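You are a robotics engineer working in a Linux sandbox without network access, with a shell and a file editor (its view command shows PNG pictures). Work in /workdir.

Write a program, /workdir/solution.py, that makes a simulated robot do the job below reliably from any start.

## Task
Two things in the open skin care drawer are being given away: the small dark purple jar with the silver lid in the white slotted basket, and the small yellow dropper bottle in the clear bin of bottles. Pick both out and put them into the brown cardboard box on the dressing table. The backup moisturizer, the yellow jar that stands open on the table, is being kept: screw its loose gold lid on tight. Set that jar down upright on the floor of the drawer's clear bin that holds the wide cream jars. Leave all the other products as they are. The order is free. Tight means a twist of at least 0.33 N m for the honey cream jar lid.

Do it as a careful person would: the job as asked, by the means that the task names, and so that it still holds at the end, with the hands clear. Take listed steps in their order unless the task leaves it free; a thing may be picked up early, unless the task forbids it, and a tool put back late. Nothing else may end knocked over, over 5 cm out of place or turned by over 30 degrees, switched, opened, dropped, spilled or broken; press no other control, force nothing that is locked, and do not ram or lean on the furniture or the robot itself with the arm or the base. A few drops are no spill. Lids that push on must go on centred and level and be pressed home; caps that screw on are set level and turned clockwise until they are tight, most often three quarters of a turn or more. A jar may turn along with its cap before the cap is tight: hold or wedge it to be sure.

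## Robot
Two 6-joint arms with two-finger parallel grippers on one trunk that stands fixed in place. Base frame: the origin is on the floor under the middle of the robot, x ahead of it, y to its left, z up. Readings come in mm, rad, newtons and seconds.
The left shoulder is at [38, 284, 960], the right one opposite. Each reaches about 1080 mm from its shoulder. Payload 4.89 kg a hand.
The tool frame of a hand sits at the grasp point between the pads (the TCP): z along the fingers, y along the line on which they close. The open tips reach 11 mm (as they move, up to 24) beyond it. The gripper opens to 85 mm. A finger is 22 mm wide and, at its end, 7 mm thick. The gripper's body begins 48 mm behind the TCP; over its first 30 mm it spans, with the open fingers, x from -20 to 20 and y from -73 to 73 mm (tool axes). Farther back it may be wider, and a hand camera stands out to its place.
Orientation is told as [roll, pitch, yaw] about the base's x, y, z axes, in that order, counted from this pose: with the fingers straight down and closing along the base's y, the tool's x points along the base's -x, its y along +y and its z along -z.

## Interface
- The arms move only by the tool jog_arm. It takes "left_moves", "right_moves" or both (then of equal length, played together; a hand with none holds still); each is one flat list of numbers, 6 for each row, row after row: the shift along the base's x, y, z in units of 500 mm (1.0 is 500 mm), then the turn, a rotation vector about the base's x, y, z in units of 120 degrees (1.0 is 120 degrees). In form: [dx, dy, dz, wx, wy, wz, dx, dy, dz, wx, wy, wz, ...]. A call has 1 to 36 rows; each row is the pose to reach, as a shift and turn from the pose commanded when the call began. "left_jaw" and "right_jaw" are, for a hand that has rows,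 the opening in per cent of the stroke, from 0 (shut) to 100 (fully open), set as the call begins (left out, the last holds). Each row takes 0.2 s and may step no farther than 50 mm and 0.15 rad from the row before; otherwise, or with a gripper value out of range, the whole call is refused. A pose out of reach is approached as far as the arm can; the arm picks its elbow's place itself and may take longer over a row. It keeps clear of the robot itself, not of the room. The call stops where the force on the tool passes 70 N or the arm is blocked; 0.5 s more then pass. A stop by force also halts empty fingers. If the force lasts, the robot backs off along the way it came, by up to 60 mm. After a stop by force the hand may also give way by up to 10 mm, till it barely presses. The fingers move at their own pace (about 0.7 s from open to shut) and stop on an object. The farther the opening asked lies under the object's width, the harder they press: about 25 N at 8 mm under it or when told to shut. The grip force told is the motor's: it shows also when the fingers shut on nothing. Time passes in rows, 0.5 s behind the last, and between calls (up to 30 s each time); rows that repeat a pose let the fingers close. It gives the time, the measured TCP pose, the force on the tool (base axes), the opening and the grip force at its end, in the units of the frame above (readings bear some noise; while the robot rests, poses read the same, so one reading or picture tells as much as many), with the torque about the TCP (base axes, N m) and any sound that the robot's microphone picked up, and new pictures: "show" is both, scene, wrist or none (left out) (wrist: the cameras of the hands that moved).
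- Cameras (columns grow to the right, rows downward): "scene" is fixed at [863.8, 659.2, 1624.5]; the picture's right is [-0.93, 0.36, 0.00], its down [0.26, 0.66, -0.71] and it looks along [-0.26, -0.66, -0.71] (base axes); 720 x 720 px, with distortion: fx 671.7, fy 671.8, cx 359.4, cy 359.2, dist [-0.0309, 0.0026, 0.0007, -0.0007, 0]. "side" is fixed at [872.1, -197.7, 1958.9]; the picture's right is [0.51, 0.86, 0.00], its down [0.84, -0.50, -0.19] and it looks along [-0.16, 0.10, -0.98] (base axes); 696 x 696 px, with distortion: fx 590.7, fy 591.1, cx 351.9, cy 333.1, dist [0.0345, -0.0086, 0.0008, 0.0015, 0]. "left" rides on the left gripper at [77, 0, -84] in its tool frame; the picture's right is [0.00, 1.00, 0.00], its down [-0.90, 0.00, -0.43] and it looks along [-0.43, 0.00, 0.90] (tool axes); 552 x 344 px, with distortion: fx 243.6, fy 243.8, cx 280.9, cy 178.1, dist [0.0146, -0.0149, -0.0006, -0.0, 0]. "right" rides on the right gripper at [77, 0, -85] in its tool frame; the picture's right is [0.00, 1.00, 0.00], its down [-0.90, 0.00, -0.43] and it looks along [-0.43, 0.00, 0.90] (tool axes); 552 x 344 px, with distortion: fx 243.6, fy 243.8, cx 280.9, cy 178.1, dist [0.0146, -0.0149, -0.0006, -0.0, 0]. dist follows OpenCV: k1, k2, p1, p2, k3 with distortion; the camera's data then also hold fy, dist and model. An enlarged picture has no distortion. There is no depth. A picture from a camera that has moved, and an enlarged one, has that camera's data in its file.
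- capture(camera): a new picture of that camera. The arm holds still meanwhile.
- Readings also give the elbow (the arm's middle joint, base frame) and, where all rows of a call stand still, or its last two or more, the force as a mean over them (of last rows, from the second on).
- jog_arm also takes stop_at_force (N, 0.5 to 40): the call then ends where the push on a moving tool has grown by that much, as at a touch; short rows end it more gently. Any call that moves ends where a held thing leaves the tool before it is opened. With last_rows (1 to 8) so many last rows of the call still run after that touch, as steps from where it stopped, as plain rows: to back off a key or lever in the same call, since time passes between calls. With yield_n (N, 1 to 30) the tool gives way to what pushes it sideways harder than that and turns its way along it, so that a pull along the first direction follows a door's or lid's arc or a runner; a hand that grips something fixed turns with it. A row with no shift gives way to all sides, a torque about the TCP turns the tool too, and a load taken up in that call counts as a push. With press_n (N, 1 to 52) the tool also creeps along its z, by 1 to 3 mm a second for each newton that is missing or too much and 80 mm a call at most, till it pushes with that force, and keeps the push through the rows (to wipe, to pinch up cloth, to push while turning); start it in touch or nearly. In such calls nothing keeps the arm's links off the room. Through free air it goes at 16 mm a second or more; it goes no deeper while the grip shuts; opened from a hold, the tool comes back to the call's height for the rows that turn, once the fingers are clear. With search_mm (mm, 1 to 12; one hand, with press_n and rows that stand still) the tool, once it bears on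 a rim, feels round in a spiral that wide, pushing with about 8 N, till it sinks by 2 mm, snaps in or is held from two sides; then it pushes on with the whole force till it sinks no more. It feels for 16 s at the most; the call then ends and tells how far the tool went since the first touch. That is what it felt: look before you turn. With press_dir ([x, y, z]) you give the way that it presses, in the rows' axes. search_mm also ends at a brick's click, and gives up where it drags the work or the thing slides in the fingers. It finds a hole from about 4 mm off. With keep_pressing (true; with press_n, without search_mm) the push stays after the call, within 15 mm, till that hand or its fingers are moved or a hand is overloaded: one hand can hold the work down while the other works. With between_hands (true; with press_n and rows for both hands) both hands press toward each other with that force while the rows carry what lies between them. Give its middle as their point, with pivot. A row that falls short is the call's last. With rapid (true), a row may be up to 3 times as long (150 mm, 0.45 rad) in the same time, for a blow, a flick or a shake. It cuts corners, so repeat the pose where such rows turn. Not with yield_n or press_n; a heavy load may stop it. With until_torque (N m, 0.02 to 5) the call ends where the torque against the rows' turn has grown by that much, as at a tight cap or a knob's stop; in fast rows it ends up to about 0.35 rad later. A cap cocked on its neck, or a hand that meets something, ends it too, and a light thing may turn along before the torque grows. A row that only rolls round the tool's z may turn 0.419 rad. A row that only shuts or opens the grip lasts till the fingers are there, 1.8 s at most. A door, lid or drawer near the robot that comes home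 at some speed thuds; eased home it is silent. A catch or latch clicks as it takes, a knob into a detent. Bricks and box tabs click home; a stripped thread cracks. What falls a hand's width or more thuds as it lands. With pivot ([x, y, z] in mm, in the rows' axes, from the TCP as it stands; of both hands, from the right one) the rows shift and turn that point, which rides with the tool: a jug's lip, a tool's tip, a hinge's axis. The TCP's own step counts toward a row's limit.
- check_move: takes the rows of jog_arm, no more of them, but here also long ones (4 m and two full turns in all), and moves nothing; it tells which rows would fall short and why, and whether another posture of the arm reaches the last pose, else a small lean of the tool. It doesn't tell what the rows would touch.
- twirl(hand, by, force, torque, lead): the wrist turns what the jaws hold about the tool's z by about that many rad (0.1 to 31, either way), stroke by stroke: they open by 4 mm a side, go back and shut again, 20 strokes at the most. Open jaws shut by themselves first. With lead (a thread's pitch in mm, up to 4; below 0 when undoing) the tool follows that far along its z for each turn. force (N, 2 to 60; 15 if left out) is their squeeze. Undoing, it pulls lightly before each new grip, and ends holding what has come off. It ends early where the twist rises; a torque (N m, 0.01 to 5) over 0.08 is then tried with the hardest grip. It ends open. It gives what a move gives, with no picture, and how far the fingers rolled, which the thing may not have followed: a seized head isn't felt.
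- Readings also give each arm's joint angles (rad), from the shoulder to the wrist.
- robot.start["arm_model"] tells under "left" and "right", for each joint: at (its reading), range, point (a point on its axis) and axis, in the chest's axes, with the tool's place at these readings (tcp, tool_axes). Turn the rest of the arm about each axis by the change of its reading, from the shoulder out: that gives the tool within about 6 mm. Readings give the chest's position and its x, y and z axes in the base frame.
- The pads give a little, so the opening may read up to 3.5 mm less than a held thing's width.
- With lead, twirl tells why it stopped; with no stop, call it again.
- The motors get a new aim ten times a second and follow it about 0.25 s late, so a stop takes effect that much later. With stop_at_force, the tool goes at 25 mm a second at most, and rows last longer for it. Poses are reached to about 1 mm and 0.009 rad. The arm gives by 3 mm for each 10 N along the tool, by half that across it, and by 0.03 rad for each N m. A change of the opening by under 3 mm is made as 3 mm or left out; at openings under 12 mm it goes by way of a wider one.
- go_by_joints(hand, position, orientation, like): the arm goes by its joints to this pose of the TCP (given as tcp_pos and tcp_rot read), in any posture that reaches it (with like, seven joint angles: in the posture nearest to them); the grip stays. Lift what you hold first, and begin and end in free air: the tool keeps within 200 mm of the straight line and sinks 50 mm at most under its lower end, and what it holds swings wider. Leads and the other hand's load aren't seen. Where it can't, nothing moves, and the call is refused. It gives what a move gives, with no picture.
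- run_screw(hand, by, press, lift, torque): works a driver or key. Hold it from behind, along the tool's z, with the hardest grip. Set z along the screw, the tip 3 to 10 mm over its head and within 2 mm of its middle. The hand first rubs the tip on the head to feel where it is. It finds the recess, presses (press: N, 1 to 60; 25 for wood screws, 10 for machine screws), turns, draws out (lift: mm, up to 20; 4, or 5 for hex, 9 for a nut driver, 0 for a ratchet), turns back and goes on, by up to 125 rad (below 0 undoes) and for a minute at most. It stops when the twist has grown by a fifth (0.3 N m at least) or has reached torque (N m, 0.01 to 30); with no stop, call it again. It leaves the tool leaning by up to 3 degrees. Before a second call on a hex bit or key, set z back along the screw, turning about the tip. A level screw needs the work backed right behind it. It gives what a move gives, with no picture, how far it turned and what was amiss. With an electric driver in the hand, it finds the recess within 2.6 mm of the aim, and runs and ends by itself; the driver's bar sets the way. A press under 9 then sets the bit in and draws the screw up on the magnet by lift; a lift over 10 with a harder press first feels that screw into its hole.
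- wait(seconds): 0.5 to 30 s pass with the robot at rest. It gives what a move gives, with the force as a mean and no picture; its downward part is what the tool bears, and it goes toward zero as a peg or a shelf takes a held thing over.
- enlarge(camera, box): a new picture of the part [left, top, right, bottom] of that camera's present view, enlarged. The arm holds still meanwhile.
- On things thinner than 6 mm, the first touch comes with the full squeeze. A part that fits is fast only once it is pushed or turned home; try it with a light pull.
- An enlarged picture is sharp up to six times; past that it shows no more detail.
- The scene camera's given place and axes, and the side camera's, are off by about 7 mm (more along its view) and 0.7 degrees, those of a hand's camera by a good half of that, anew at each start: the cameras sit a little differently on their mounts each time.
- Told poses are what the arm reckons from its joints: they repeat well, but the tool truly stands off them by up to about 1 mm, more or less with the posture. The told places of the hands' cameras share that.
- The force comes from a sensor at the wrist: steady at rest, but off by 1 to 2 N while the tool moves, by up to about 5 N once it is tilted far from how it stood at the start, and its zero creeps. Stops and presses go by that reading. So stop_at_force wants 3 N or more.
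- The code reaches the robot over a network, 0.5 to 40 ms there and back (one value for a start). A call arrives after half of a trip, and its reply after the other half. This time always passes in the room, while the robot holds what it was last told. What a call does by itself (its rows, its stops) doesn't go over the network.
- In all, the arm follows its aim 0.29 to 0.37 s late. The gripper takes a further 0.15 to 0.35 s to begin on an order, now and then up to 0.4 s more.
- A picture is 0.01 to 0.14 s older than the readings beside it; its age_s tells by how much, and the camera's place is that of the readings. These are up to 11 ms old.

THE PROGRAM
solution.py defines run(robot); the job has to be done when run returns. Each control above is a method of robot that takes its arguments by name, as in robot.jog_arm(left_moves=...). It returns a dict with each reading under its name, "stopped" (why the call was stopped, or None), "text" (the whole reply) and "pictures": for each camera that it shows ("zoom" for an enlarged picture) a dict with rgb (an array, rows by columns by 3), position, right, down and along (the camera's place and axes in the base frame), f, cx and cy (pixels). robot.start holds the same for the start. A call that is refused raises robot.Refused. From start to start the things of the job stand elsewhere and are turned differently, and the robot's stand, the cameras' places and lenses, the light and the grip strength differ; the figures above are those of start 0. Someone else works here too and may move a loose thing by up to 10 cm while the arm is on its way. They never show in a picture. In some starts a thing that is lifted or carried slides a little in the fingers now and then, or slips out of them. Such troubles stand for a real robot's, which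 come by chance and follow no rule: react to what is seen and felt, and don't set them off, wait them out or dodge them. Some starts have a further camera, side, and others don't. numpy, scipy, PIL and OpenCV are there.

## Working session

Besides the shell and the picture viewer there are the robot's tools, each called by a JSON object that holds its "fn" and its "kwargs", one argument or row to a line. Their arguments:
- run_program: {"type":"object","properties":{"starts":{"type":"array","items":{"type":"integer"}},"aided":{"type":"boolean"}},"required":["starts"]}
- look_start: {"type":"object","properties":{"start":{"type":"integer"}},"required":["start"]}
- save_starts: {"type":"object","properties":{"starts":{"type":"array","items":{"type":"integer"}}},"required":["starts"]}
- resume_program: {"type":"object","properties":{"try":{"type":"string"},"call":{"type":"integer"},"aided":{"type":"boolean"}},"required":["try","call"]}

Start 0 reads:
time: 0.0
left_tcp_pos: [520.0, 208.3, 1148.1]
left_tcp_rot: [0.0, 0.001, 0.002]
left_wrist_force: [0.0, 0.0, 0.0]
left_wrist_torque: [0.0, 0.0, 0.0]
left_width: 85.3
left_grasp_force: 0.1
left_joint angles: [0.162, -0.009, 0.0, 1.566, 1.557, 1.571, 0.164]
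left_elbow: [55.1, 413.9, 1385.0]
right_tcp_pos: [532.7, -173.6, 1162.1]
right_tcp_rot: [0.0, 0.0, 0.0]
right_wrist_force: [0.0, 0.0, 0.0]
right_wrist_torque: [0.0, 0.0, 0.0]
right_width: 85.3
right_grasp_force: 0.1
right_joint angles: [0.227, 0.058, 0.0, 1.463, 1.52, 1.571, 0.227]
right_elbow: [82.1, -407.9, 1384.1]
chest position: [0.0, -0.0, 960.0]
chest axes: [[1.0, 0.0, 0.0], [0.0, 1.0, 0.0], [0.0, 0.0, 1.0]]
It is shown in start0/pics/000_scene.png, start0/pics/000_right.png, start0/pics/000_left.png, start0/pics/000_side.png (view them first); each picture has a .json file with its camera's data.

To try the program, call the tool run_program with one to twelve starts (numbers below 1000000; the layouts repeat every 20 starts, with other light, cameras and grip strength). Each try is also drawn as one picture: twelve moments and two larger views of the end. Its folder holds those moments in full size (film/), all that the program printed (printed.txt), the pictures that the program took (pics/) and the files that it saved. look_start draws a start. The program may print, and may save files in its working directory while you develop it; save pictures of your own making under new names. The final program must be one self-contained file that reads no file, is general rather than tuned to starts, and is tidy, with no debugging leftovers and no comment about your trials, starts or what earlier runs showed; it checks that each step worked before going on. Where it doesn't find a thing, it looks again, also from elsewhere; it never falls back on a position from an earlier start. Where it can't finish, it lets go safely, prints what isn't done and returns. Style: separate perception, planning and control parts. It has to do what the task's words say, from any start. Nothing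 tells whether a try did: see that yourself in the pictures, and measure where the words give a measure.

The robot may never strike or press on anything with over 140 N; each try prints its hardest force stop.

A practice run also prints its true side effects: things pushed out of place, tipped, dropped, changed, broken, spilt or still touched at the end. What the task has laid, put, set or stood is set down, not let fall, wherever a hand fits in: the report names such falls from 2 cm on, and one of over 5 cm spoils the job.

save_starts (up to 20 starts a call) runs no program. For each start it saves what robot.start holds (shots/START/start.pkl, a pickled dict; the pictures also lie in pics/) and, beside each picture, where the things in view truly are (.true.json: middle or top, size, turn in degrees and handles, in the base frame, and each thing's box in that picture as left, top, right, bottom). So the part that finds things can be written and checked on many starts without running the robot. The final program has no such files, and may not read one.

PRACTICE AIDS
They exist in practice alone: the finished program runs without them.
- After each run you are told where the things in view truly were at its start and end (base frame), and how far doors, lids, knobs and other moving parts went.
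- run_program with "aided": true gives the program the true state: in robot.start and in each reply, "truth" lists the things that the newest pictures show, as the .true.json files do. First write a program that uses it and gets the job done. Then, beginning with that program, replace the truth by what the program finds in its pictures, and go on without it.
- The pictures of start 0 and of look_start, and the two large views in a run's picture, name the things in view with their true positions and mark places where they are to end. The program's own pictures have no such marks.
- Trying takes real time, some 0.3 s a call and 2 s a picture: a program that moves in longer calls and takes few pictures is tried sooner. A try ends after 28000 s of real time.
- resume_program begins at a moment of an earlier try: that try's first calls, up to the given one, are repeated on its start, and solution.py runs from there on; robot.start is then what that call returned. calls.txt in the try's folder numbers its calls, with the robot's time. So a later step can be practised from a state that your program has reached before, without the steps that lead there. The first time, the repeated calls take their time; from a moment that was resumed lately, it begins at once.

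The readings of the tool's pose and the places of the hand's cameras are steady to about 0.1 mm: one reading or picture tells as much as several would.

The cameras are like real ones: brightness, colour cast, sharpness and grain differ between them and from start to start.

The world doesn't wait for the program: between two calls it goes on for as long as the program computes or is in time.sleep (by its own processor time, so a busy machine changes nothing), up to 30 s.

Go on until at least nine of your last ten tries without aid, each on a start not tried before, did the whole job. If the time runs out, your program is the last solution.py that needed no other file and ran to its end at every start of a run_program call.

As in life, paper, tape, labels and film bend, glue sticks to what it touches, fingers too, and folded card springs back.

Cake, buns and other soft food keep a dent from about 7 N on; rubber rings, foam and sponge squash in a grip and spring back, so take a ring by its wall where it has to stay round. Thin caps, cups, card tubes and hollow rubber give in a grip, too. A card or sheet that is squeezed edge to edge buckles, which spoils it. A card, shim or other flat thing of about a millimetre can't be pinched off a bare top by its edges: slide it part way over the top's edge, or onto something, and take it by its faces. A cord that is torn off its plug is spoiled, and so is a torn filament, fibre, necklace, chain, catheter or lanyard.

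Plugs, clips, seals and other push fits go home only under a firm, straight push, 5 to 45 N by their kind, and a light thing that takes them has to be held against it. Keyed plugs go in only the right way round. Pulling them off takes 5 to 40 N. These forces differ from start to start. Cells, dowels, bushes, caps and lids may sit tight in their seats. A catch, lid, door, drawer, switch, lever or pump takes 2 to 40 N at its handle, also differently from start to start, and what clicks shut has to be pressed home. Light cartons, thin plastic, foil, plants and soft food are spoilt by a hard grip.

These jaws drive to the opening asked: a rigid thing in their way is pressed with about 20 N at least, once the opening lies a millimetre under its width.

```bash
cd /workdir; ls -laR . | head -60; nproc; free -g; python3 -c "import numpy, scipy, cv2, PIL; print(numpy.__version__, scipy.__version__, cv2.__version__, PIL.__version__)"; python3 --version; pip list 2>/dev/null
```

```text
.:
total 16
drwxr-xr-x  4 agent agent 4096 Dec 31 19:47 .
drwxr-xr-x 22 root  root  4096 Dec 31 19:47 ..
drwxr-xr-x  2 agent agent 4096 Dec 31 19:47 pics
drwxr-xr-x  3 agent agent 4096 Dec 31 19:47 start0

./pics:
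total 8
drwxr-xr-x 2 agent agent 4096 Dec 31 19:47 .
drwxr-xr-x 4 agent agent 4096 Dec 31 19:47 ..

./start0:
total 12
drwxr-xr-x 3 agent agent 4096 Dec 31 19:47 .
drwxr-xr-x 4 agent agent 4096 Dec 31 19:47 ..
drwxr-xr-x 2 agent agent 4096 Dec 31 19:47 pics

./start0/pics:
total 2196
drwxr-xr-x 2 agent agent   4096 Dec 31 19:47 .
drwxr-xr-x 3 agent agent   4096 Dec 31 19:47 ..
-rw-r--r-- 1 agent agent    271 Jan  1  1970 000_left.json
-rw-r--r-- 1 agent agent 333345 Jan  1  1970 000_left.png
-rw-r--r-- 1 agent agent    270 Jan  1  1970 000_right.json
-rw-r--r-- 1 agent agent 314875 Jan  1  1970 000_right.png
-rw-r--r-- 1 agent agent    274 Jan  1  1970 000_scene.json
-rw-r--r-- 1 agent agent 760095 Jan  1  1970 000_scene.png
-rw-r--r-- 1 agent agent    273 Jan  1  1970 000_side.json
-rw-r--r-- 1 agent agent 810791 Jan  1  1970 000_side.png
2
               total        used        free      shared  buff/cache   available
Mem:               3           0           3           0           0           3
Swap:              0           0           0
2.3.5 1.16.1 4.12.0 12.3.0
Python 3.13.15
```

View /workdir/start0/pics/000_scene.png

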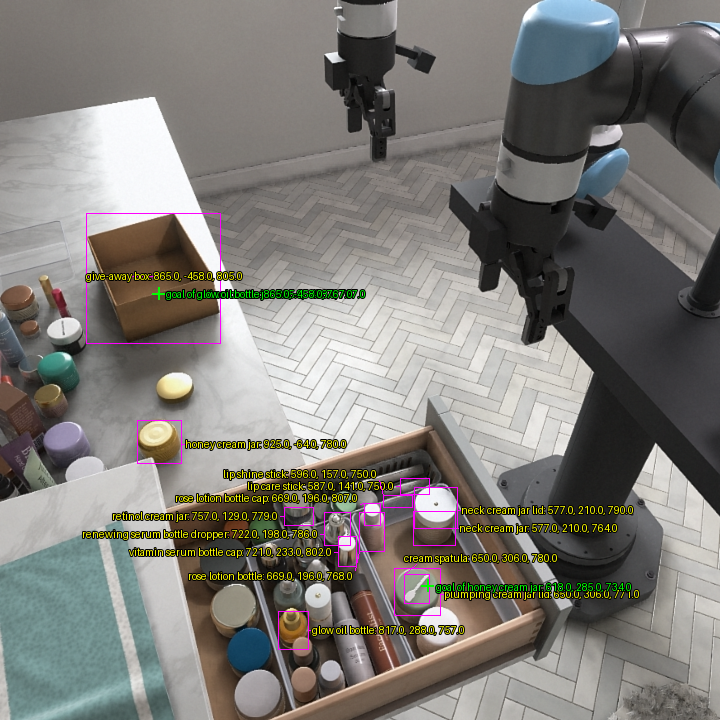

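View /workdir/start0/pics/000_side.png

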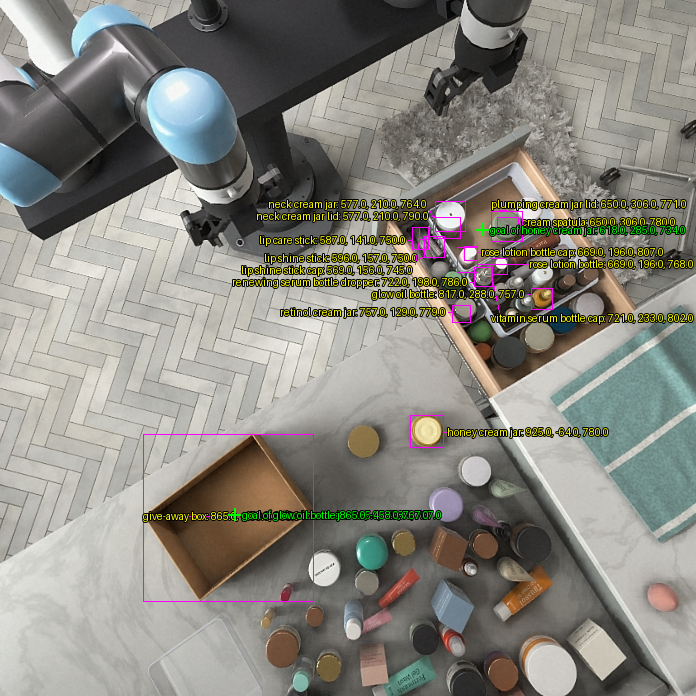

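View /workdir/start0/pics/000_left.png

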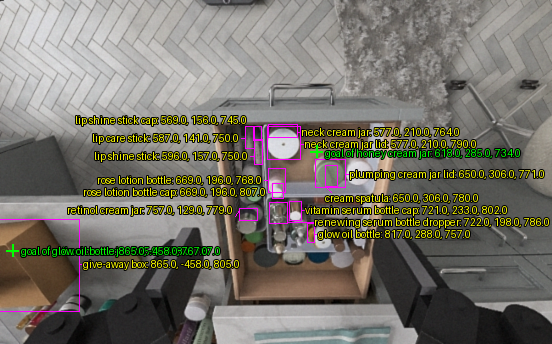

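View /workdir/start0/pics/000_right.png

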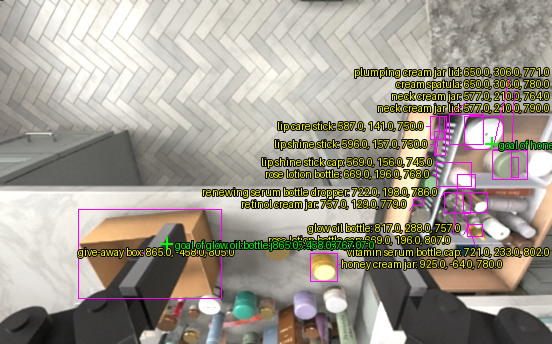

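{"fn": "save_starts", "kwargs": {
  "starts": [0,1,2,3,4,5,6,7,8,9,10,11,12,13,14,15,16,17,18,19]
}}

```text
shots/0: start.pkl, pics/000_scene.true.json, pics/000_right.true.json, pics/000_left.true.json, pics/000_side.true.json
shots/1: start.pkl, pics/000_scene.true.json, pics/000_right.true.json, pics/000_left.true.json, pics/000_side.true.json
shots/2: start.pkl, pics/000_scene.true.json, pics/000_right.true.json, pics/000_left.true.json, pics/000_side.true.json
shots/3: start.pkl, pics/000_scene.true.json, pics/000_right.true.json, pics/000_left.true.json, pics/000_side.true.json
shots/4: start.pkl, pics/000_scene.true.json, pics/000_right.true.json, pics/000_left.true.json, pics/000_side.true.json
shots/5: start.pkl, pics/000_scene.true.json, pics/000_right.true.json, pics/000_left.true.json, pics/000_side.true.json
shots/6: start.pkl, pics/000_scene.true.json, pics/000_right.true.json, pics/000_left.true.json, pics/000_side.true.json
shots/7: start.pkl, pics/000_scene.true.json, pics/000_right.true.json, pics/000_left.true.json, pics/000_side.true.json
shots/8: start.pkl, pics/000_scene.true.json, pics/000_right.true.json, pics/000_left.true.json, pics/000_side.true.json
shots/9: start.pkl, pics/000_scene.true.json, pics/000_right.true.json, pics/000_left.true.json, pics/000_side.true.json
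shots/10: start.pkl, pics/000_scene.true.json, pics/000_right.true.json, pics/000_left.true.json, pics/000_side.true.json
shots/11: start.pkl, pics/000_scene.true.json, pics/000_right.true.json, pics/000_left.true.json, pics/000_side.true.json
shots/12: start.pkl, pics/000_scene.true.json, pics/000_right.true.json, pics/000_left.true.json, pics/000_side.true.json
shots/13: start.pkl, pics/000_scene.true.json, pics/000_right.true.json, pics/000_left.true.json, pics/000_side.true.json
shots/14: start.pkl, pics/000_scene.true.json, pics/000_right.true.json, pics/000_left.true.json, pics/000_side.true.json
shots/15: start.pkl, pics/000_scene.true.json, pics/000_right.true.json, pics/000_left.true.json, pics/000_side.true.json
shots/16: start.pkl, pics/000_scene.true.json, pics/000_right.true.json, pics/000_left.true.json, pics/000_side.true.json
shots/17: start.pkl, pics/000_scene.true.json, pics/000_right.true.json, pics/000_left.true.json, pics/000_side.true.json
shots/18: start.pkl, pics/000_scene.true.json, pics/000_right.true.json, pics/000_left.true.json, pics/000_side.true.json
shots/19: start.pkl, pics/000_scene.true.json, pics/000_right.true.json, pics/000_left.true.json, pics/000_side.true.json
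```

```bash
cd /workdir; cat start0/pics/*.json; ls -R shots | head -40
```

```text
{"position": [443.7, 208.2, 1232.3], "right": [-0.0025, 1.0, -0.0002], "down": [0.9035, 0.0023, 0.4287], "along": [0.4287, 0.0009, -0.9035], "f": 243.6, "cx": 280.9, "cy": 178.1, "fy": 243.8, "dist": [0.0146, -0.0149, -0.0006, -0.0, 0], "model": "radial", "age_s": 0.108}{"position": [456.0, -172.7, 1246.4], "right": [-0.0009, 1.0, 0.0005], "down": [0.9033, 0.0006, 0.4291], "along": [0.4291, 0.0008, -0.9033], "f": 243.6, "cx": 280.9, "cy": 178.1, "fy": 243.8, "dist": [0.0146, -0.0149, -0.0006, -0.0, 0], "model": "radial", "age_s": 0.08}{"position": [863.8, 659.2, 1624.5], "right": [-0.9322, 0.3618, 0.0], "down": [0.2562, 0.6602, -0.706], "along": [-0.2555, -0.6582, -0.7082], "f": 671.7, "cx": 359.4, "cy": 359.2, "fy": 671.8, "dist": [-0.0309, 0.0026, 0.0007, -0.0007, 0], "model": "radial", "age_s": 0.099}{"position": [872.1, -197.7, 1958.9], "right": [0.5121, 0.859, 0.0], "down": [0.8433, -0.5027, -0.1903], "along": [-0.1634, 0.0974, -0.9817], "f": 590.7, "cx": 351.9, "cy": 333.1, "fy": 591.1, "dist": [0.0345, -0.0086, 0.0008, 0.0015, 0], "model": "radial", "age_s": 0.103}shots:
0
1
10
11
12
13
14
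15
16
17
18
19
2
3
4
5
6
7
8
9

shots/0:
pics
start.pkl

shots/0/pics:
000_left.json
000_left.png
000_left.true.json
000_right.json
000_right.png
000_right.true.json
000_scene.json
000_scene.png
000_scene.true.json
000_side.json
000_side.png
000_side.true.json
```

```bash
cd /workdir; cat shots/0/pics/000_scene.true.json; echo; python3 -c "
import pickle
d=pickle.load(open('shots/0/start.pkl','rb'))
for k,v in d.items():
    if k=='pictures':
        for c,p in v.items(): print(c,{a:(b if a!='rgb' else b.shape) for a,b in p.items()})
    else: print(k,repr(v))
"; ls shots/*/pics/000_side.png
```

```text
{"time_s": 0.0, "things": [{"name": "retinol cream jar", "centre": [757.0, 129.0, 779.0], "size": [41.0, 40.0, 42.0], "yaw": 0.0, "tilt": 0, "foot_top_z": [758.0, 800.0], "box": [284, 507, 313, 525]}, {"name": "give-away box", "centre": [865.0, -458.0, 805.0], "size": [240.0, 180.0, 90.0], "yaw": 97.0, "tilt": 0, "foot_top_z": [760.0, 850.0], "box": [86, 213, 220, 343]}, {"name": "glow oil bottle", "centre": [817.0, 288.0, 757.0], "size": [38.0, 38.0, 47.0], "yaw": -90.0, "tilt": 0, "foot_top_z": [733.0, 780.0], "box": [278, 611, 308, 649]}, {"name": "honey cream jar", "centre": [925.0, -64.0, 780.0], "size": [62.0, 61.0, 40.0], "yaw": -29.0, "tilt": 0, "foot_top_z": [760.0, 799.0], "box": [137, 420, 181, 463]}, {"name": "cream bin", "top": [618.0, 285.0, 734.0], "size": [217.0, 143.0], "yaw": -90.0}, {"name": "neck cream jar lid", "centre": [577.0, 210.0, 790.0], "size": [59.0, 59.0, 16.0], "yaw": -90.0, "tilt": 0, "foot_top_z": [782.0, 798.0], "box": [414, 487, 457, 528]}, {"name": "rose lotion bottle cap", "centre": [669.0, 196.0, 807.0], "size": [21.0, 21.0, 22.0], "yaw": -90.0, "tilt": 0, "foot_top_z": [796.0, 817.0], "box": [364, 503, 380, 525]}, {"name": "neck cream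 jar", "centre": [577.0, 210.0, 764.0], "size": [58.0, 57.0, 62.0], "yaw": -90.0, "tilt": 0, "foot_top_z": [733.0, 795.0], "box": [413, 511, 455, 545]}, {"name": "vitamin serum bottle cap", "centre": [721.0, 233.0, 802.0], "size": [23.0, 23.0, 40.0], "yaw": -90.0, "tilt": 0, "foot_top_z": [782.0, 821.0], "box": [338, 536, 356, 566]}, {"name": "renewing serum bottle dropper", "centre": [722.0, 198.0, 786.0], "size": [22.0, 22.0, 87.0], "yaw": -90.0, "tilt": 0, "foot_top_z": [743.0, 830.0], "box": [324, 512, 350, 545]}, {"name": "cream spatula", "centre": [650.0, 306.0, 780.0], "size": [10.0, 48.0, 2.0], "yaw": -62.0, "tilt": 0, "foot_top_z": [779.0, 781.0], "box": [404, 574, 429, 603]}, {"name": "lip care stick", "centre": [587.0, 141.0, 750.0], "size": [15.0, 15.0, 65.0], "yaw": -96.0, "tilt": 92, "foot_top_z": [741.0, 759.0], "box": [400, 478, 429, 494]}, {"name": "plumping cream jar lid", "centre": [650.0, 306.0, 771.0], "size": [60.0, 60.0, 17.0], "yaw": -90.0, "tilt": 0, "foot_top_z": [762.0, 779.0], "box": [394, 568, 440, 615]}, {"name": "lip shine stick", "centre": [596.0, 157.0, 750.0], "size": [13.0, 13.0, 73.0], "yaw": 92.0, "tilt": 99, "foot_top_z": [736.0, 763.0], "box": [383, 495, 406, 507]}, {"name": "lip shine stick cap", "centre": [569.0, 156.0, 745.0], "size": [13.0, 13.0, 28.0], "yaw": 92.0, "tilt": 99, "foot_top_z": [736.0, 754.0]}, {"name": "rose lotion bottle", "centre": [669.0, 196.0, 768.0], "size": [35.0, 35.0, 69.0], "yaw": -90.0, "tilt": 0, "foot_top_z": [733.0, 802.0], "box": [359, 512, 384, 551]}]}
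stopped None
text 'time: 0.0\nleft_tcp_pos: [520.0, 208.3, 1148.1]\nleft_tcp_rot: [0.0, 0.001, 0.002]\nleft_wrist_force: [0.0, 0.0, 0.0]\nleft_wrist_torque: [0.0, 0.0, 0.0]\nleft_width: 85.3\nleft_grasp_force: 0.1\nleft_joint angles: [0.162, -0.009, 0.0, 1.566, 1.557, 1.571, 0.164]\nleft_elbow: [55.1, 413.9, 1385.0]\nright_tcp_pos: [532.7, -173.6, 1162.1]\nright_tcp_rot: [0.0, 0.0, 0.0]\nright_wrist_force: [0.0, 0.0, 0.0]\nright_wrist_torque: [0.0, 0.0, 0.0]\nright_width: 85.3\nright_grasp_force: 0.1\nright_joint angles: [0.227, 0.058, 0.0, 1.463, 1.52, 1.571, 0.227]\nright_elbow: [82.1, -407.9, 1384.1]\nchest position: [0.0, -0.0, 960.0]\nchest axes: [[1.0, 0.0, 0.0], [0.0, 1.0, 0.0], [0.0, 0.0, 1.0]]'
time 0.0
left_tcp_pos [520.0, 208.3, 1148.1]
left_tcp_rot [0.0, 0.001, 0.002]
left_wrist_force [0.0, 0.0, 0.0]
left_wrist_torque [0.0, 0.0, 0.0]
left_width 85.3
left_grasp_force 0.1
left_joint angles [0.162, -0.009, 0.0, 1.566, 1.557, 1.571, 0.164]
left_elbow [55.1, 413.9, 1385.0]
right_tcp_pos [532.7, -173.6, 1162.1]
right_tcp_rot [0.0, 0.0, 0.0]
right_wrist_force [0.0, 0.0, 0.0]
right_wrist_torque [0.0, 0.0, 0.0]
right_width 85.3
right_grasp_force 0.1
right_joint angles [0.227, 0.058, 0.0, 1.463, 1.52, 1.571, 0.227]
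right_elbow [82.1, -407.9, 1384.1]
chest position [0.0, -0.0, 960.0]
chest axes [[1.0, 0.0, 0.0], [0.0, 1.0, 0.0], [0.0, 0.0, 1.0]]
scene {'position': array([ 863.8,  659.2, 1624.5]), 'right': array([-0.9322,  0.3618,  0.    ]), 'down': array([ 0.2562,  0.6602, -0.706 ]), 'along': array([-0.2555, -0.6582, -0.7082]), 'f': 671.7, 'cx': 359.4, 'cy': 359.2, 'fy': 671.8, 'dist': array([-0.0309,  0.0026,  0.0007, -0.0007,  0.    ]), 'model': 'radial', 'age_s': 0.099, 'rgb': (720, 720, 3)}
right {'position': array([ 456. , -172.7, 1246.4]), 'right': array([-9.e-04,  1.e+00,  5.e-04]), 'down': array([9.033e-01, 6.000e-04, 4.291e-01]), 'along': array([ 4.291e-01,  8.000e-04, -9.033e-01]), 'f': 243.6, 'cx': 280.9, 'cy': 178.1, 'fy': 243.8, 'dist': array([ 0.0146, -0.0149, -0.0006, -0.    ,  0.    ]), 'model': 'radial', 'age_s': 0.08, 'rgb': (344, 552, 3)}
left {'position': array([ 443.7,  208.2, 1232.3]), 'right': array([-2.5e-03,  1.0e+00, -2.0e-04]), 'down': array([0.9035, 0.0023, 0.4287]), 'along': array([ 4.287e-01,  9.000e-04, -9.035e-01]), 'f': 243.6, 'cx': 280.9, 'cy': 178.1, 'fy': 243.8, 'dist': array([ 0.0146, -0.0149, -0.0006, -0.    ,  0.    ]), 'model': 'radial', 'age_s': 0.108, 'rgb': (344, 552, 3)}
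side {'position': array([ 872.1, -197.7, 1958.9]), 'right': array([0.5121, 0.859 , 0.    ]), 'down': array([ 0.8433, -0.5027, -0.1903]), 'along': array([-0.1634,  0.0974, -0.9817]), 'f': 590.7, 'cx': 351.9, 'cy': 333.1, 'fy': 591.1, 'dist': array([ 0.0345, -0.0086,  0.0008,  0.0015,  0.    ]), 'model': 'radial', 'age_s': 0.103, 'rgb': (696, 696, 3)}
arm_model {'left': {'at': [0.16301, -0.00838, 0.0, 1.56573, 1.55666, 1.56992, 0.16424], 'range': [[-2.96706, 2.96706], [-1.65806, 1.95477], [0.0, 0.0], [0.03491, 2.86234], [-1.15192, 4.76475], [-2.96706, 2.96706], [-3.05433, 3.05433]], 'point': [[60.0, 420.0, 0.0], [37.6, 283.8, 0.0], [37.6, 283.8, 0.0], [55.4, 413.7, 425.0], [442.1, 350.1, 430.2], [421.5, 224.8, 430.2], [520.1, 208.5, 330.1]], 'axis': [[0.0, 0.0, -1.0], [0.1622, 0.9868, 0.0], [0.0, 0.0, 0.0], [0.1622, 0.9868, 0.0], [-0.1622, -0.9868, 0.0], [0.9868, -0.1622, -0.0008], [0.0009, 0.0007, 1.0]], 'slides': [False, False, False, False, False, False, False], 'tcp': [520.0, 208.4, 188.1], 'tool_axes': [[-1.0, -0.0013, 0.0009], [-0.0013, 1.0, -0.0007], [-0.0009, -0.0007, -1.0]]}, 'right': {'at': [0.22602, 0.05794, 0.0, 1.46189, 1.51931, 1.57045, 0.22619], 'range': [[-2.96706, 2.96706], [-1.65806, 1.95477], [0.0, 0.0], [0.03491, 2.86234], [-1.15192, 4.76475], [-2.96706, 2.96706], [-3.05433, 3.05433]], 'point': [[60.0, -420.0, 0.0], [29.1, -285.5, 0.0], [29.1, -285.5, 0.0], [82.4, -407.7, 424.3], [463.9, -319.9, 444.3], [435.5, -196.2, 444.3], [532.9, -173.7, 344.2]], 'axis': [[0.0, 0.0, 1.0], [-0.2241, 0.9746, 0.0], [0.0, 0.0, 0.0], [-0.2241, 0.9746, 0.0], [0.2241, -0.9746, 0.0], [-0.9746, -0.2241, 0.0004], [-0.0004, 0.0002, -1.0]], 'slides': [False, False, False, False, False, False, False], 'tcp': [532.8, -173.7, 202.2], 'tool_axes': [[-1.0, 0.0001, 0.0004], [0.0001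, 1.0, 0.0002], [-0.0004, 0.0002, -1.0]]}}
shots/0/pics/000_side.png
shots/1/pics/000_side.png
shots/10/pics/000_side.png
shots/11/pics/000_side.png
shots/12/pics/000_side.png
shots/13/pics/000_side.png
shots/14/pics/000_side.png
shots/15/pics/000_side.png
shots/16/pics/000_side.png
shots/17/pics/000_side.png
shots/18/pics/000_side.png
shots/19/pics/000_side.png
shots/2/pics/000_side.png
shots/3/pics/000_side.png
shots/4/pics/000_side.png
shots/5/pics/000_side.png
shots/6/pics/000_side.png
shots/7/pics/000_side.png
shots/8/pics/000_side.png
shots/9/pics/000_side.png
```

View /workdir/shots/0/pics/000_scene.png

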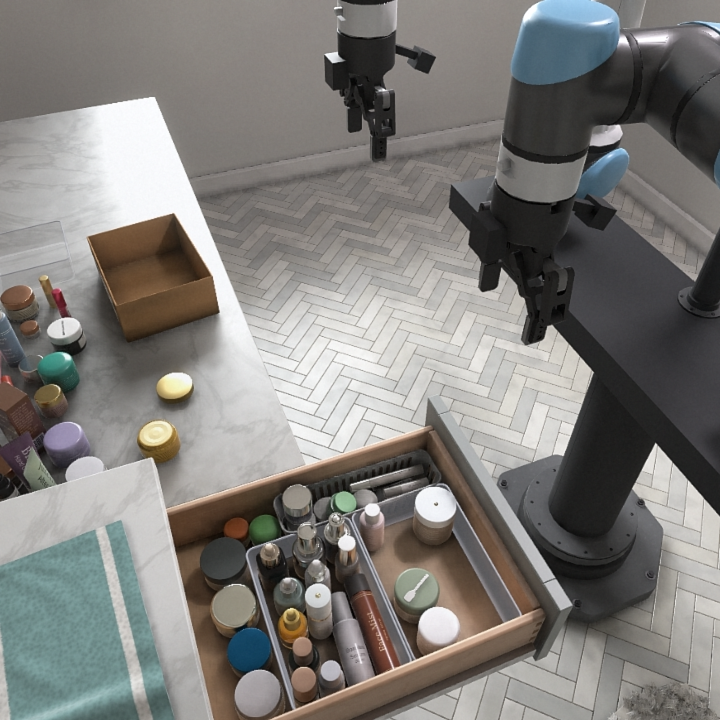

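```bash
cd /workdir; mkdir -p dev; python3 - <<'E'
import json,glob,pickle
from PIL import Image
import numpy as np
for s in range(20):
    T={}
    for f in glob.glob(f'shots/{s}/pics/*.true.json'):
        for t in json.load(open(f))['things']: T[t['name']]=t
    d=pickle.load(open(f'shots/{s}/start.pkl','rb'))
    print(s, d['left_tcp_pos'], d['right_tcp_pos'], d['pictures']['scene']['position'],d['pictures']['side']['position'], d['pictures']['left']['f'])
    for n in ['retinol cream jar','glow oil bottle','honey cream jar','honey cream jar lid','give-away box','cream bin']:
        if n in T:
            t=T[n]; print('   ',n,t.get('centre',t.get('top')),t['size'],t['yaw'],t.get('tilt'),t.get('foot_top_z'))
for k in range(2):
  for cam in ['scene','side']:
    ims=[Image.open(f'shots/{s}/pics/000_{cam}.png').resize((480,480)) for s in range(k*10,k*10+10)]
    W=Image.new('RGB',(480*4,480*3))
    for i,im in enumerate(ims): W.paste(im,((i%4)*480,(i//4)*480))
    W.save(f'dev/all_{cam}{k}.png')
E
```

```text
0 [520.0, 208.3, 1148.1] [532.7, -173.6, 1162.1] [ 863.8  659.2 1624.5] [ 872.1 -197.7 1958.9] 243.6
    retinol cream jar [757.0, 129.0, 779.0] [41.0, 40.0, 42.0] 0.0 0 [758.0, 800.0]
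    glow oil bottle [817.0, 288.0, 757.0] [38.0, 38.0, 47.0] -90.0 0 [733.0, 780.0]
    honey cream jar [925.0, -64.0, 780.0] [62.0, 61.0, 40.0] -29.0 0 [760.0, 799.0]
    give-away box [865.0, -458.0, 805.0] [240.0, 180.0, 90.0] 97.0 0 [760.0, 850.0]
    cream bin [618.0, 285.0, 734.0] [217.0, 143.0] -90.0 None None
1 [557.8, 359.9, 1082.2] [545.5, -127.1, 1120.5] [1149.9  651.2 1590.3] [ 935.3  175.6 1969.6] 243.6
    retinol cream jar [707.0, 229.0, 779.0] [41.0, 40.0, 42.0] 0.0 0 [758.0, 800.0]
    glow oil bottle [767.0, 388.0, 757.0] [38.0, 38.0, 47.0] -90.0 0 [733.0, 780.0]
    honey cream jar [811.0, 96.0, 780.0] [62.0, 61.0, 40.0] -59.0 0 [760.0, 799.0]
    give-away box [802.0, -458.0, 805.0] [240.0, 180.0, 90.0] 120.0 0 [760.0, 850.0]
    cream bin [568.0, 385.0, 734.0] [217.0, 143.0] -90.0 None None
2 [534.3, 169.4, 1097.0] [646.9, -354.8, 1110.6] [ 863.9  644.5 1587.5] [1035.  -100.3 2262.5] 243.6
    retinol cream jar [657.0, 129.0, 779.0] [41.0, 40.0, 42.0] 0.0 0 [758.0, 800.0]
    glow oil bottle [717.0, 288.0, 757.0] [38.0, 38.0, 47.0] -90.0 0 [733.0, 780.0]
    honey cream jar [669.0, -162.0, 780.0] [62.0, 61.0, 40.0] 115.0 0 [760.0, 799.0]
    give-away box [712.0, -501.0, 805.0] [240.0, 180.0, 90.0] 108.0 0 [760.0, 850.0]
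    cream bin [518.0, 285.0, 734.0] [217.0, 143.0] -90.0 None None
3 [536.2, 163.6, 1113.7] [574.4, -351.1, 1101.3] [ 998.   611.7 1582.3] [ 867.8   89.6 1952.7] 243.6
    retinol cream jar [657.0, 129.0, 779.0] [41.0, 40.0, 42.0] 0.0 0 [758.0, 800.0]
    glow oil bottle [717.0, 288.0, 757.0] [38.0, 38.0, 47.0] -90.0 0 [733.0, 780.0]
    honey cream jar [871.0, -181.0, 780.0] [62.0, 61.0, 40.0] -176.0 0 [760.0, 799.0]
    give-away box [739.0, -546.0, 805.0] [240.0, 180.0, 90.0] -18.0 0 [760.0, 850.0]
    cream bin [518.0, 285.0, 734.0] [217.0, 143.0] -90.0 None None
4 [649.7, 457.2, 1082.2] [550.9, -101.7, 1068.9] [1020.3 -512.3 1825.6] [ 424.9 -107.8 2002. ] 243.6
    retinol cream jar [707.0, 229.0, 779.0] [41.0, 40.0, 42.0] 0.0 0 [758.0, 800.0]
    glow oil bottle [767.0, 388.0, 757.0] [38.0, 38.0, 47.0] -90.0 0 [733.0, 780.0]
    honey cream jar [854.0, 68.0, 780.0] [62.0, 61.0, 40.0] 100.0 0 [760.0, 799.0]
    give-away box [787.0, -427.0, 805.0] [240.0, 180.0, 90.0] -119.0 0 [760.0, 850.0]
    cream bin [568.0, 385.0, 734.0] [217.0, 143.0] -90.0 None None
5 [492.3, 268.1, 1158.3] [552.3, -96.1, 1094.1] [1235.1  112.3 1787.1] [ 664.3   57.9 2017.9] 243.6
    retinol cream jar [657.0, 229.0, 779.0] [41.0, 40.0, 42.0] 0.0 0 [758.0, 800.0]
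    glow oil bottle [717.0, 388.0, 757.0] [38.0, 38.0, 47.0] -90.0 0 [733.0, 780.0]
    honey cream jar [670.0, 71.0, 780.0] [62.0, 61.0, 40.0] 45.0 0 [760.0, 799.0]
    honey cream jar lid [780.0, -80.0, 766.0] [62.0, 62.0, 12.0] -90.0 0 [760.0, 772.0]
    give-away box [767.0, -434.0, 805.0] [240.0, 180.0, 90.0] -73.0 0 [760.0, 850.0]
    cream bin [518.0, 385.0, 734.0] [217.0, 143.0] -90.0 None None
6 [604.6, 264.7, 1146.3] [664.6, -333.0, 1100.2] [1254.6  867.7 1731.5] [ 908.2   41.9 1963.9] 243.6
    retinol cream jar [707.0, 129.0, 779.0] [41.0, 40.0, 42.0] 0.0 0 [758.0, 800.0]
    glow oil bottle [767.0, 288.0, 757.0] [38.0, 38.0, 47.0] -90.0 0 [733.0, 780.0]
    honey cream jar [750.0, -104.0, 780.0] [62.0, 61.0, 40.0] -10.0 0 [760.0, 799.0]
    give-away box [793.0, -500.0, 805.0] [240.0, 180.0, 90.0] 52.0 0 [760.0, 850.0]
    cream bin [568.0, 285.0, 734.0] [217.0, 143.0] -90.0 None None
7 [566.6, 225.9, 1144.5] [521.5, -204.6, 1109.9] [1115.4  550.3 1588.9] [ 448.9 -151.1 1998.6] 243.6
    retinol cream jar [657.0, 179.0, 779.0] [41.0, 40.0, 42.0] 0.0 0 [758.0, 800.0]
    glow oil bottle [717.0, 338.0, 757.0] [38.0, 38.0, 47.0] -90.0 0 [733.0, 780.0]
    honey cream jar [753.0, 72.0, 780.0] [62.0, 61.0, 40.0] -167.0 0 [760.0, 799.0]
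    give-away box [756.0, -476.0, 805.0] [240.0, 180.0, 90.0] 93.0 0 [760.0, 850.0]
    cream bin [518.0, 335.0, 734.0] [217.0, 143.0] -90.0 None None
8 [581.4, 397.5, 1138.5] [525.6, -194.5, 1109.5] [1233.4 -559.4 1496.3] [ 751.9 -142.6 1943. ] 243.6
    retinol cream jar [707.0, 229.0, 779.0] [41.0, 40.0, 42.0] 0.0 0 [758.0, 800.0]
    glow oil bottle [767.0, 388.0, 757.0] [38.0, 38.0, 47.0] -90.0 0 [733.0, 780.0]
    honey cream jar [731.0, 8.0, 780.0] [62.0, 61.0, 40.0] -106.0 0 [760.0, 799.0]
    give-away box [769.0, -339.0, 805.0] [240.0, 180.0, 90.0] -81.0 0 [760.0, 850.0]
    cream bin [568.0, 385.0, 734.0] [217.0, 143.0] -90.0 None None
9 [615.7, 275.2, 1107.9] [559.5, -234.7, 1167.7] [1241.  -515.5 1699.5] [ 934.7  -30.  1963.6] 243.6
    retinol cream jar [757.0, 179.0, 779.0] [41.0, 40.0, 42.0] 0.0 0 [758.0, 800.0]
    glow oil bottle [817.0, 338.0, 757.0] [38.0, 38.0, 47.0] -90.0 0 [733.0, 780.0]
    honey cream jar [851.0, 56.0, 780.0] [62.0, 61.0, 40.0] 147.0 0 [760.0, 799.0]
    give-away box [836.0, -410.0, 805.0] [240.0, 180.0, 90.0] -39.0 0 [760.0, 850.0]
    cream bin [618.0, 335.0, 734.0] [217.0, 143.0] -90.0 None None
10 [492.3, 267.7, 1171.1] [535.9, -164.4, 1139.2] [1086.7 -873.8 1854.9] [ 8.3900e+02 -1.3000e+00  1.9189e+03] 243.6
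    retinol cream jar [707.0, 179.0, 779.0] [41.0, 40.0, 42.0] 0.0 0 [758.0, 800.0]
    glow oil bottle [767.0, 338.0, 757.0] [38.0, 38.0, 47.0] -90.0 0 [733.0, 780.0]
    honey cream jar [739.0, -40.0, 780.0] [62.0, 61.0, 40.0] 94.0 0 [760.0, 799.0]
    give-away box [801.0, -315.0, 805.0] [240.0, 180.0, 90.0] -99.0 0 [760.0, 850.0]
    cream bin [568.0, 335.0, 734.0] [217.0, 143.0] -90.0 None None
11 [511.9, 228.0, 1143.6] [534.2, -168.8, 1109.3] [1268.5  -71.5 1721. ] [ 689.3 -273.  1935.3] 243.6
    retinol cream jar [707.0, 179.0, 779.0] [41.0, 40.0, 42.0] 0.0 0 [758.0, 800.0]
    glow oil bottle [767.0, 338.0, 757.0] [38.0, 38.0, 47.0] -90.0 0 [733.0, 780.0]
    honey cream jar [702.0, 45.0, 780.0] [62.0, 61.0, 40.0] -29.0 0 [760.0, 799.0]
    give-away box [768.0, -365.0, 805.0] [240.0, 180.0, 90.0] -113.0 0 [760.0, 850.0]
    cream bin [568.0, 335.0, 734.0] [217.0, 143.0] -90.0 None None
12 [511.9, 355.3, 1084.1] [532.3, -175.3, 1076.0] [1218.4 -163.9 1617.5] [ 283.6   66.8 1871.9] 243.6
    retinol cream jar [657.0, 229.0, 779.0] [41.0, 40.0, 42.0] 0.0 0 [758.0, 800.0]
    glow oil bottle [717.0, 388.0, 757.0] [38.0, 38.0, 47.0] -90.0 0 [733.0, 780.0]
    honey cream jar [685.0, 23.0, 780.0] [62.0, 61.0, 40.0] -2.0 0 [760.0, 799.0]
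    give-away box [740.0, -225.0, 805.0] [240.0, 180.0, 90.0] 176.0 0 [760.0, 850.0]
    cream bin [518.0, 385.0, 734.0] [217.0, 143.0] -90.0 None None
13 [528.5, 188.1, 1144.7] [524.4, -197.3, 1069.5] [1032.4  403.9 1856.8] [ 921.1 -188.6 2031. ] 243.6
    retinol cream jar [757.0, 179.0, 779.0] [41.0, 40.0, 42.0] 0.0 0 [758.0, 800.0]
    glow oil bottle [817.0, 338.0, 757.0] [38.0, 38.0, 47.0] -90.0 0 [733.0, 780.0]
    honey cream jar [783.0, 18.0, 780.0] [62.0, 61.0, 40.0] 159.0 0 [760.0, 799.0]
    give-away box [848.0, -548.0, 805.0] [240.0, 180.0, 90.0] -50.0 0 [760.0, 850.0]
    cream bin [618.0, 335.0, 734.0] [217.0, 143.0] -90.0 None None
14 [584.3, 262.3, 1084.7] [528.5, -186.7, 1153.4] [1140.   234.2 1814.9] [ 670.5 -364.  1968.6] 243.6
    retinol cream jar [707.0, 179.0, 779.0] [41.0, 40.0, 42.0] 0.0 0 [758.0, 800.0]
    glow oil bottle [767.0, 338.0, 757.0] [38.0, 38.0, 47.0] -90.0 0 [733.0, 780.0]
    honey cream jar [888.0, -19.0, 780.0] [62.0, 61.0, 40.0] -150.0 0 [760.0, 799.0]
    give-away box [774.0, -466.0, 805.0] [240.0, 180.0, 90.0] 115.0 0 [760.0, 850.0]
    cream bin [568.0, 335.0, 734.0] [217.0, 143.0] -90.0 None None
15 [645.5, 317.6, 1079.6] [523.3, -201.3, 1155.4] [ 995.  -675.7 1762.6] [ 550.5 -139.6 2018.6] 243.6
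    retinol cream jar [707.0, 179.0, 779.0] [41.0, 40.0, 42.0] 0.0 0 [758.0, 800.0]
    glow oil bottle [767.0, 338.0, 757.0] [38.0, 38.0, 47.0] -90.0 0 [733.0, 780.0]
    honey cream jar [771.0, 49.0, 780.0] [62.0, 61.0, 40.0] 133.0 0 [760.0, 799.0]
    give-away box [809.0, -500.0, 805.0] [240.0, 180.0, 90.0] 84.0 0 [760.0, 850.0]
    cream bin [568.0, 335.0, 734.0] [217.0, 143.0] -90.0 None None
16 [519.9, 209.2, 1115.6] [539.3, -152.0, 1087.0] [1060.6  608.4 1577.5] [ 878.6   81.6 1955.5] 243.6
    retinol cream jar [657.0, 179.0, 779.0] [41.0, 40.0, 42.0] 0.0 0 [758.0, 800.0]
    glow oil bottle [717.0, 338.0, 757.0] [38.0, 38.0, 47.0] -90.0 0 [733.0, 780.0]
    honey cream jar [753.0, 27.0, 780.0] [62.0, 61.0, 40.0] 68.0 0 [760.0, 799.0]
    give-away box [737.0, -495.0, 805.0] [240.0, 180.0, 90.0] 102.0 0 [760.0, 850.0]
    cream bin [518.0, 335.0, 734.0] [217.0, 143.0] -90.0 None None
17 [587.5, 374.6, 1066.3] [540.6, -148.5, 1155.7] [1082.5 -561.7 1532.4] [ 751.7    5.5 1908.7] 243.6
    retinol cream jar [657.0, 179.0, 779.0] [41.0, 40.0, 42.0] 0.0 0 [758.0, 800.0]
    glow oil bottle [717.0, 338.0, 757.0] [38.0, 38.0, 47.0] -90.0 0 [733.0, 780.0]
    honey cream jar [823.0, 39.0, 780.0] [62.0, 61.0, 40.0] 105.0 0 [760.0, 799.0]
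    give-away box [755.0, -293.0, 805.0] [240.0, 180.0, 90.0] -2.0 0 [760.0, 850.0]
    cream bin [518.0, 335.0, 734.0] [217.0, 143.0] -90.0 None None
18 [516.2, 219.0, 1133.5] [537.8, -159.2, 1104.9] [1175.4 -435.6 1760.8] [ 566.8 -358.5 1954.1] 243.6
    retinol cream jar [707.0, 129.0, 779.0] [41.0, 40.0, 42.0] 0.0 0 [758.0, 800.0]
    glow oil bottle [767.0, 288.0, 757.0] [38.0, 38.0, 47.0] -90.0 0 [733.0, 780.0]
    honey cream jar [712.0, 8.0, 780.0] [62.0, 61.0, 40.0] -87.0 0 [760.0, 799.0]
    give-away box [778.0, -446.0, 805.0] [240.0, 180.0, 90.0] -40.0 0 [760.0, 850.0]
    cream bin [568.0, 285.0, 734.0] [217.0, 143.0] -90.0 None None
19 [523.4, 200.3, 1146.1] [536.4, -162.9, 1170.1] [1144.1 -508.4 1721. ] [ 708.3  -22.6 1985.8] 243.6
    retinol cream jar [707.0, 179.0, 779.0] [41.0, 40.0, 42.0] 0.0 0 [758.0, 800.0]
    glow oil bottle [767.0, 338.0, 757.0] [38.0, 38.0, 47.0] -90.0 0 [733.0, 780.0]
    honey cream jar [738.0, -52.0, 780.0] [62.0, 61.0, 40.0] -14.0 0 [760.0, 799.0]
    give-away box [789.0, -418.0, 805.0] [240.0, 180.0, 90.0] -106.0 0 [760.0, 850.0]
    cream bin [568.0, 335.0, 734.0] [217.0, 143.0] -90.0 None None
```

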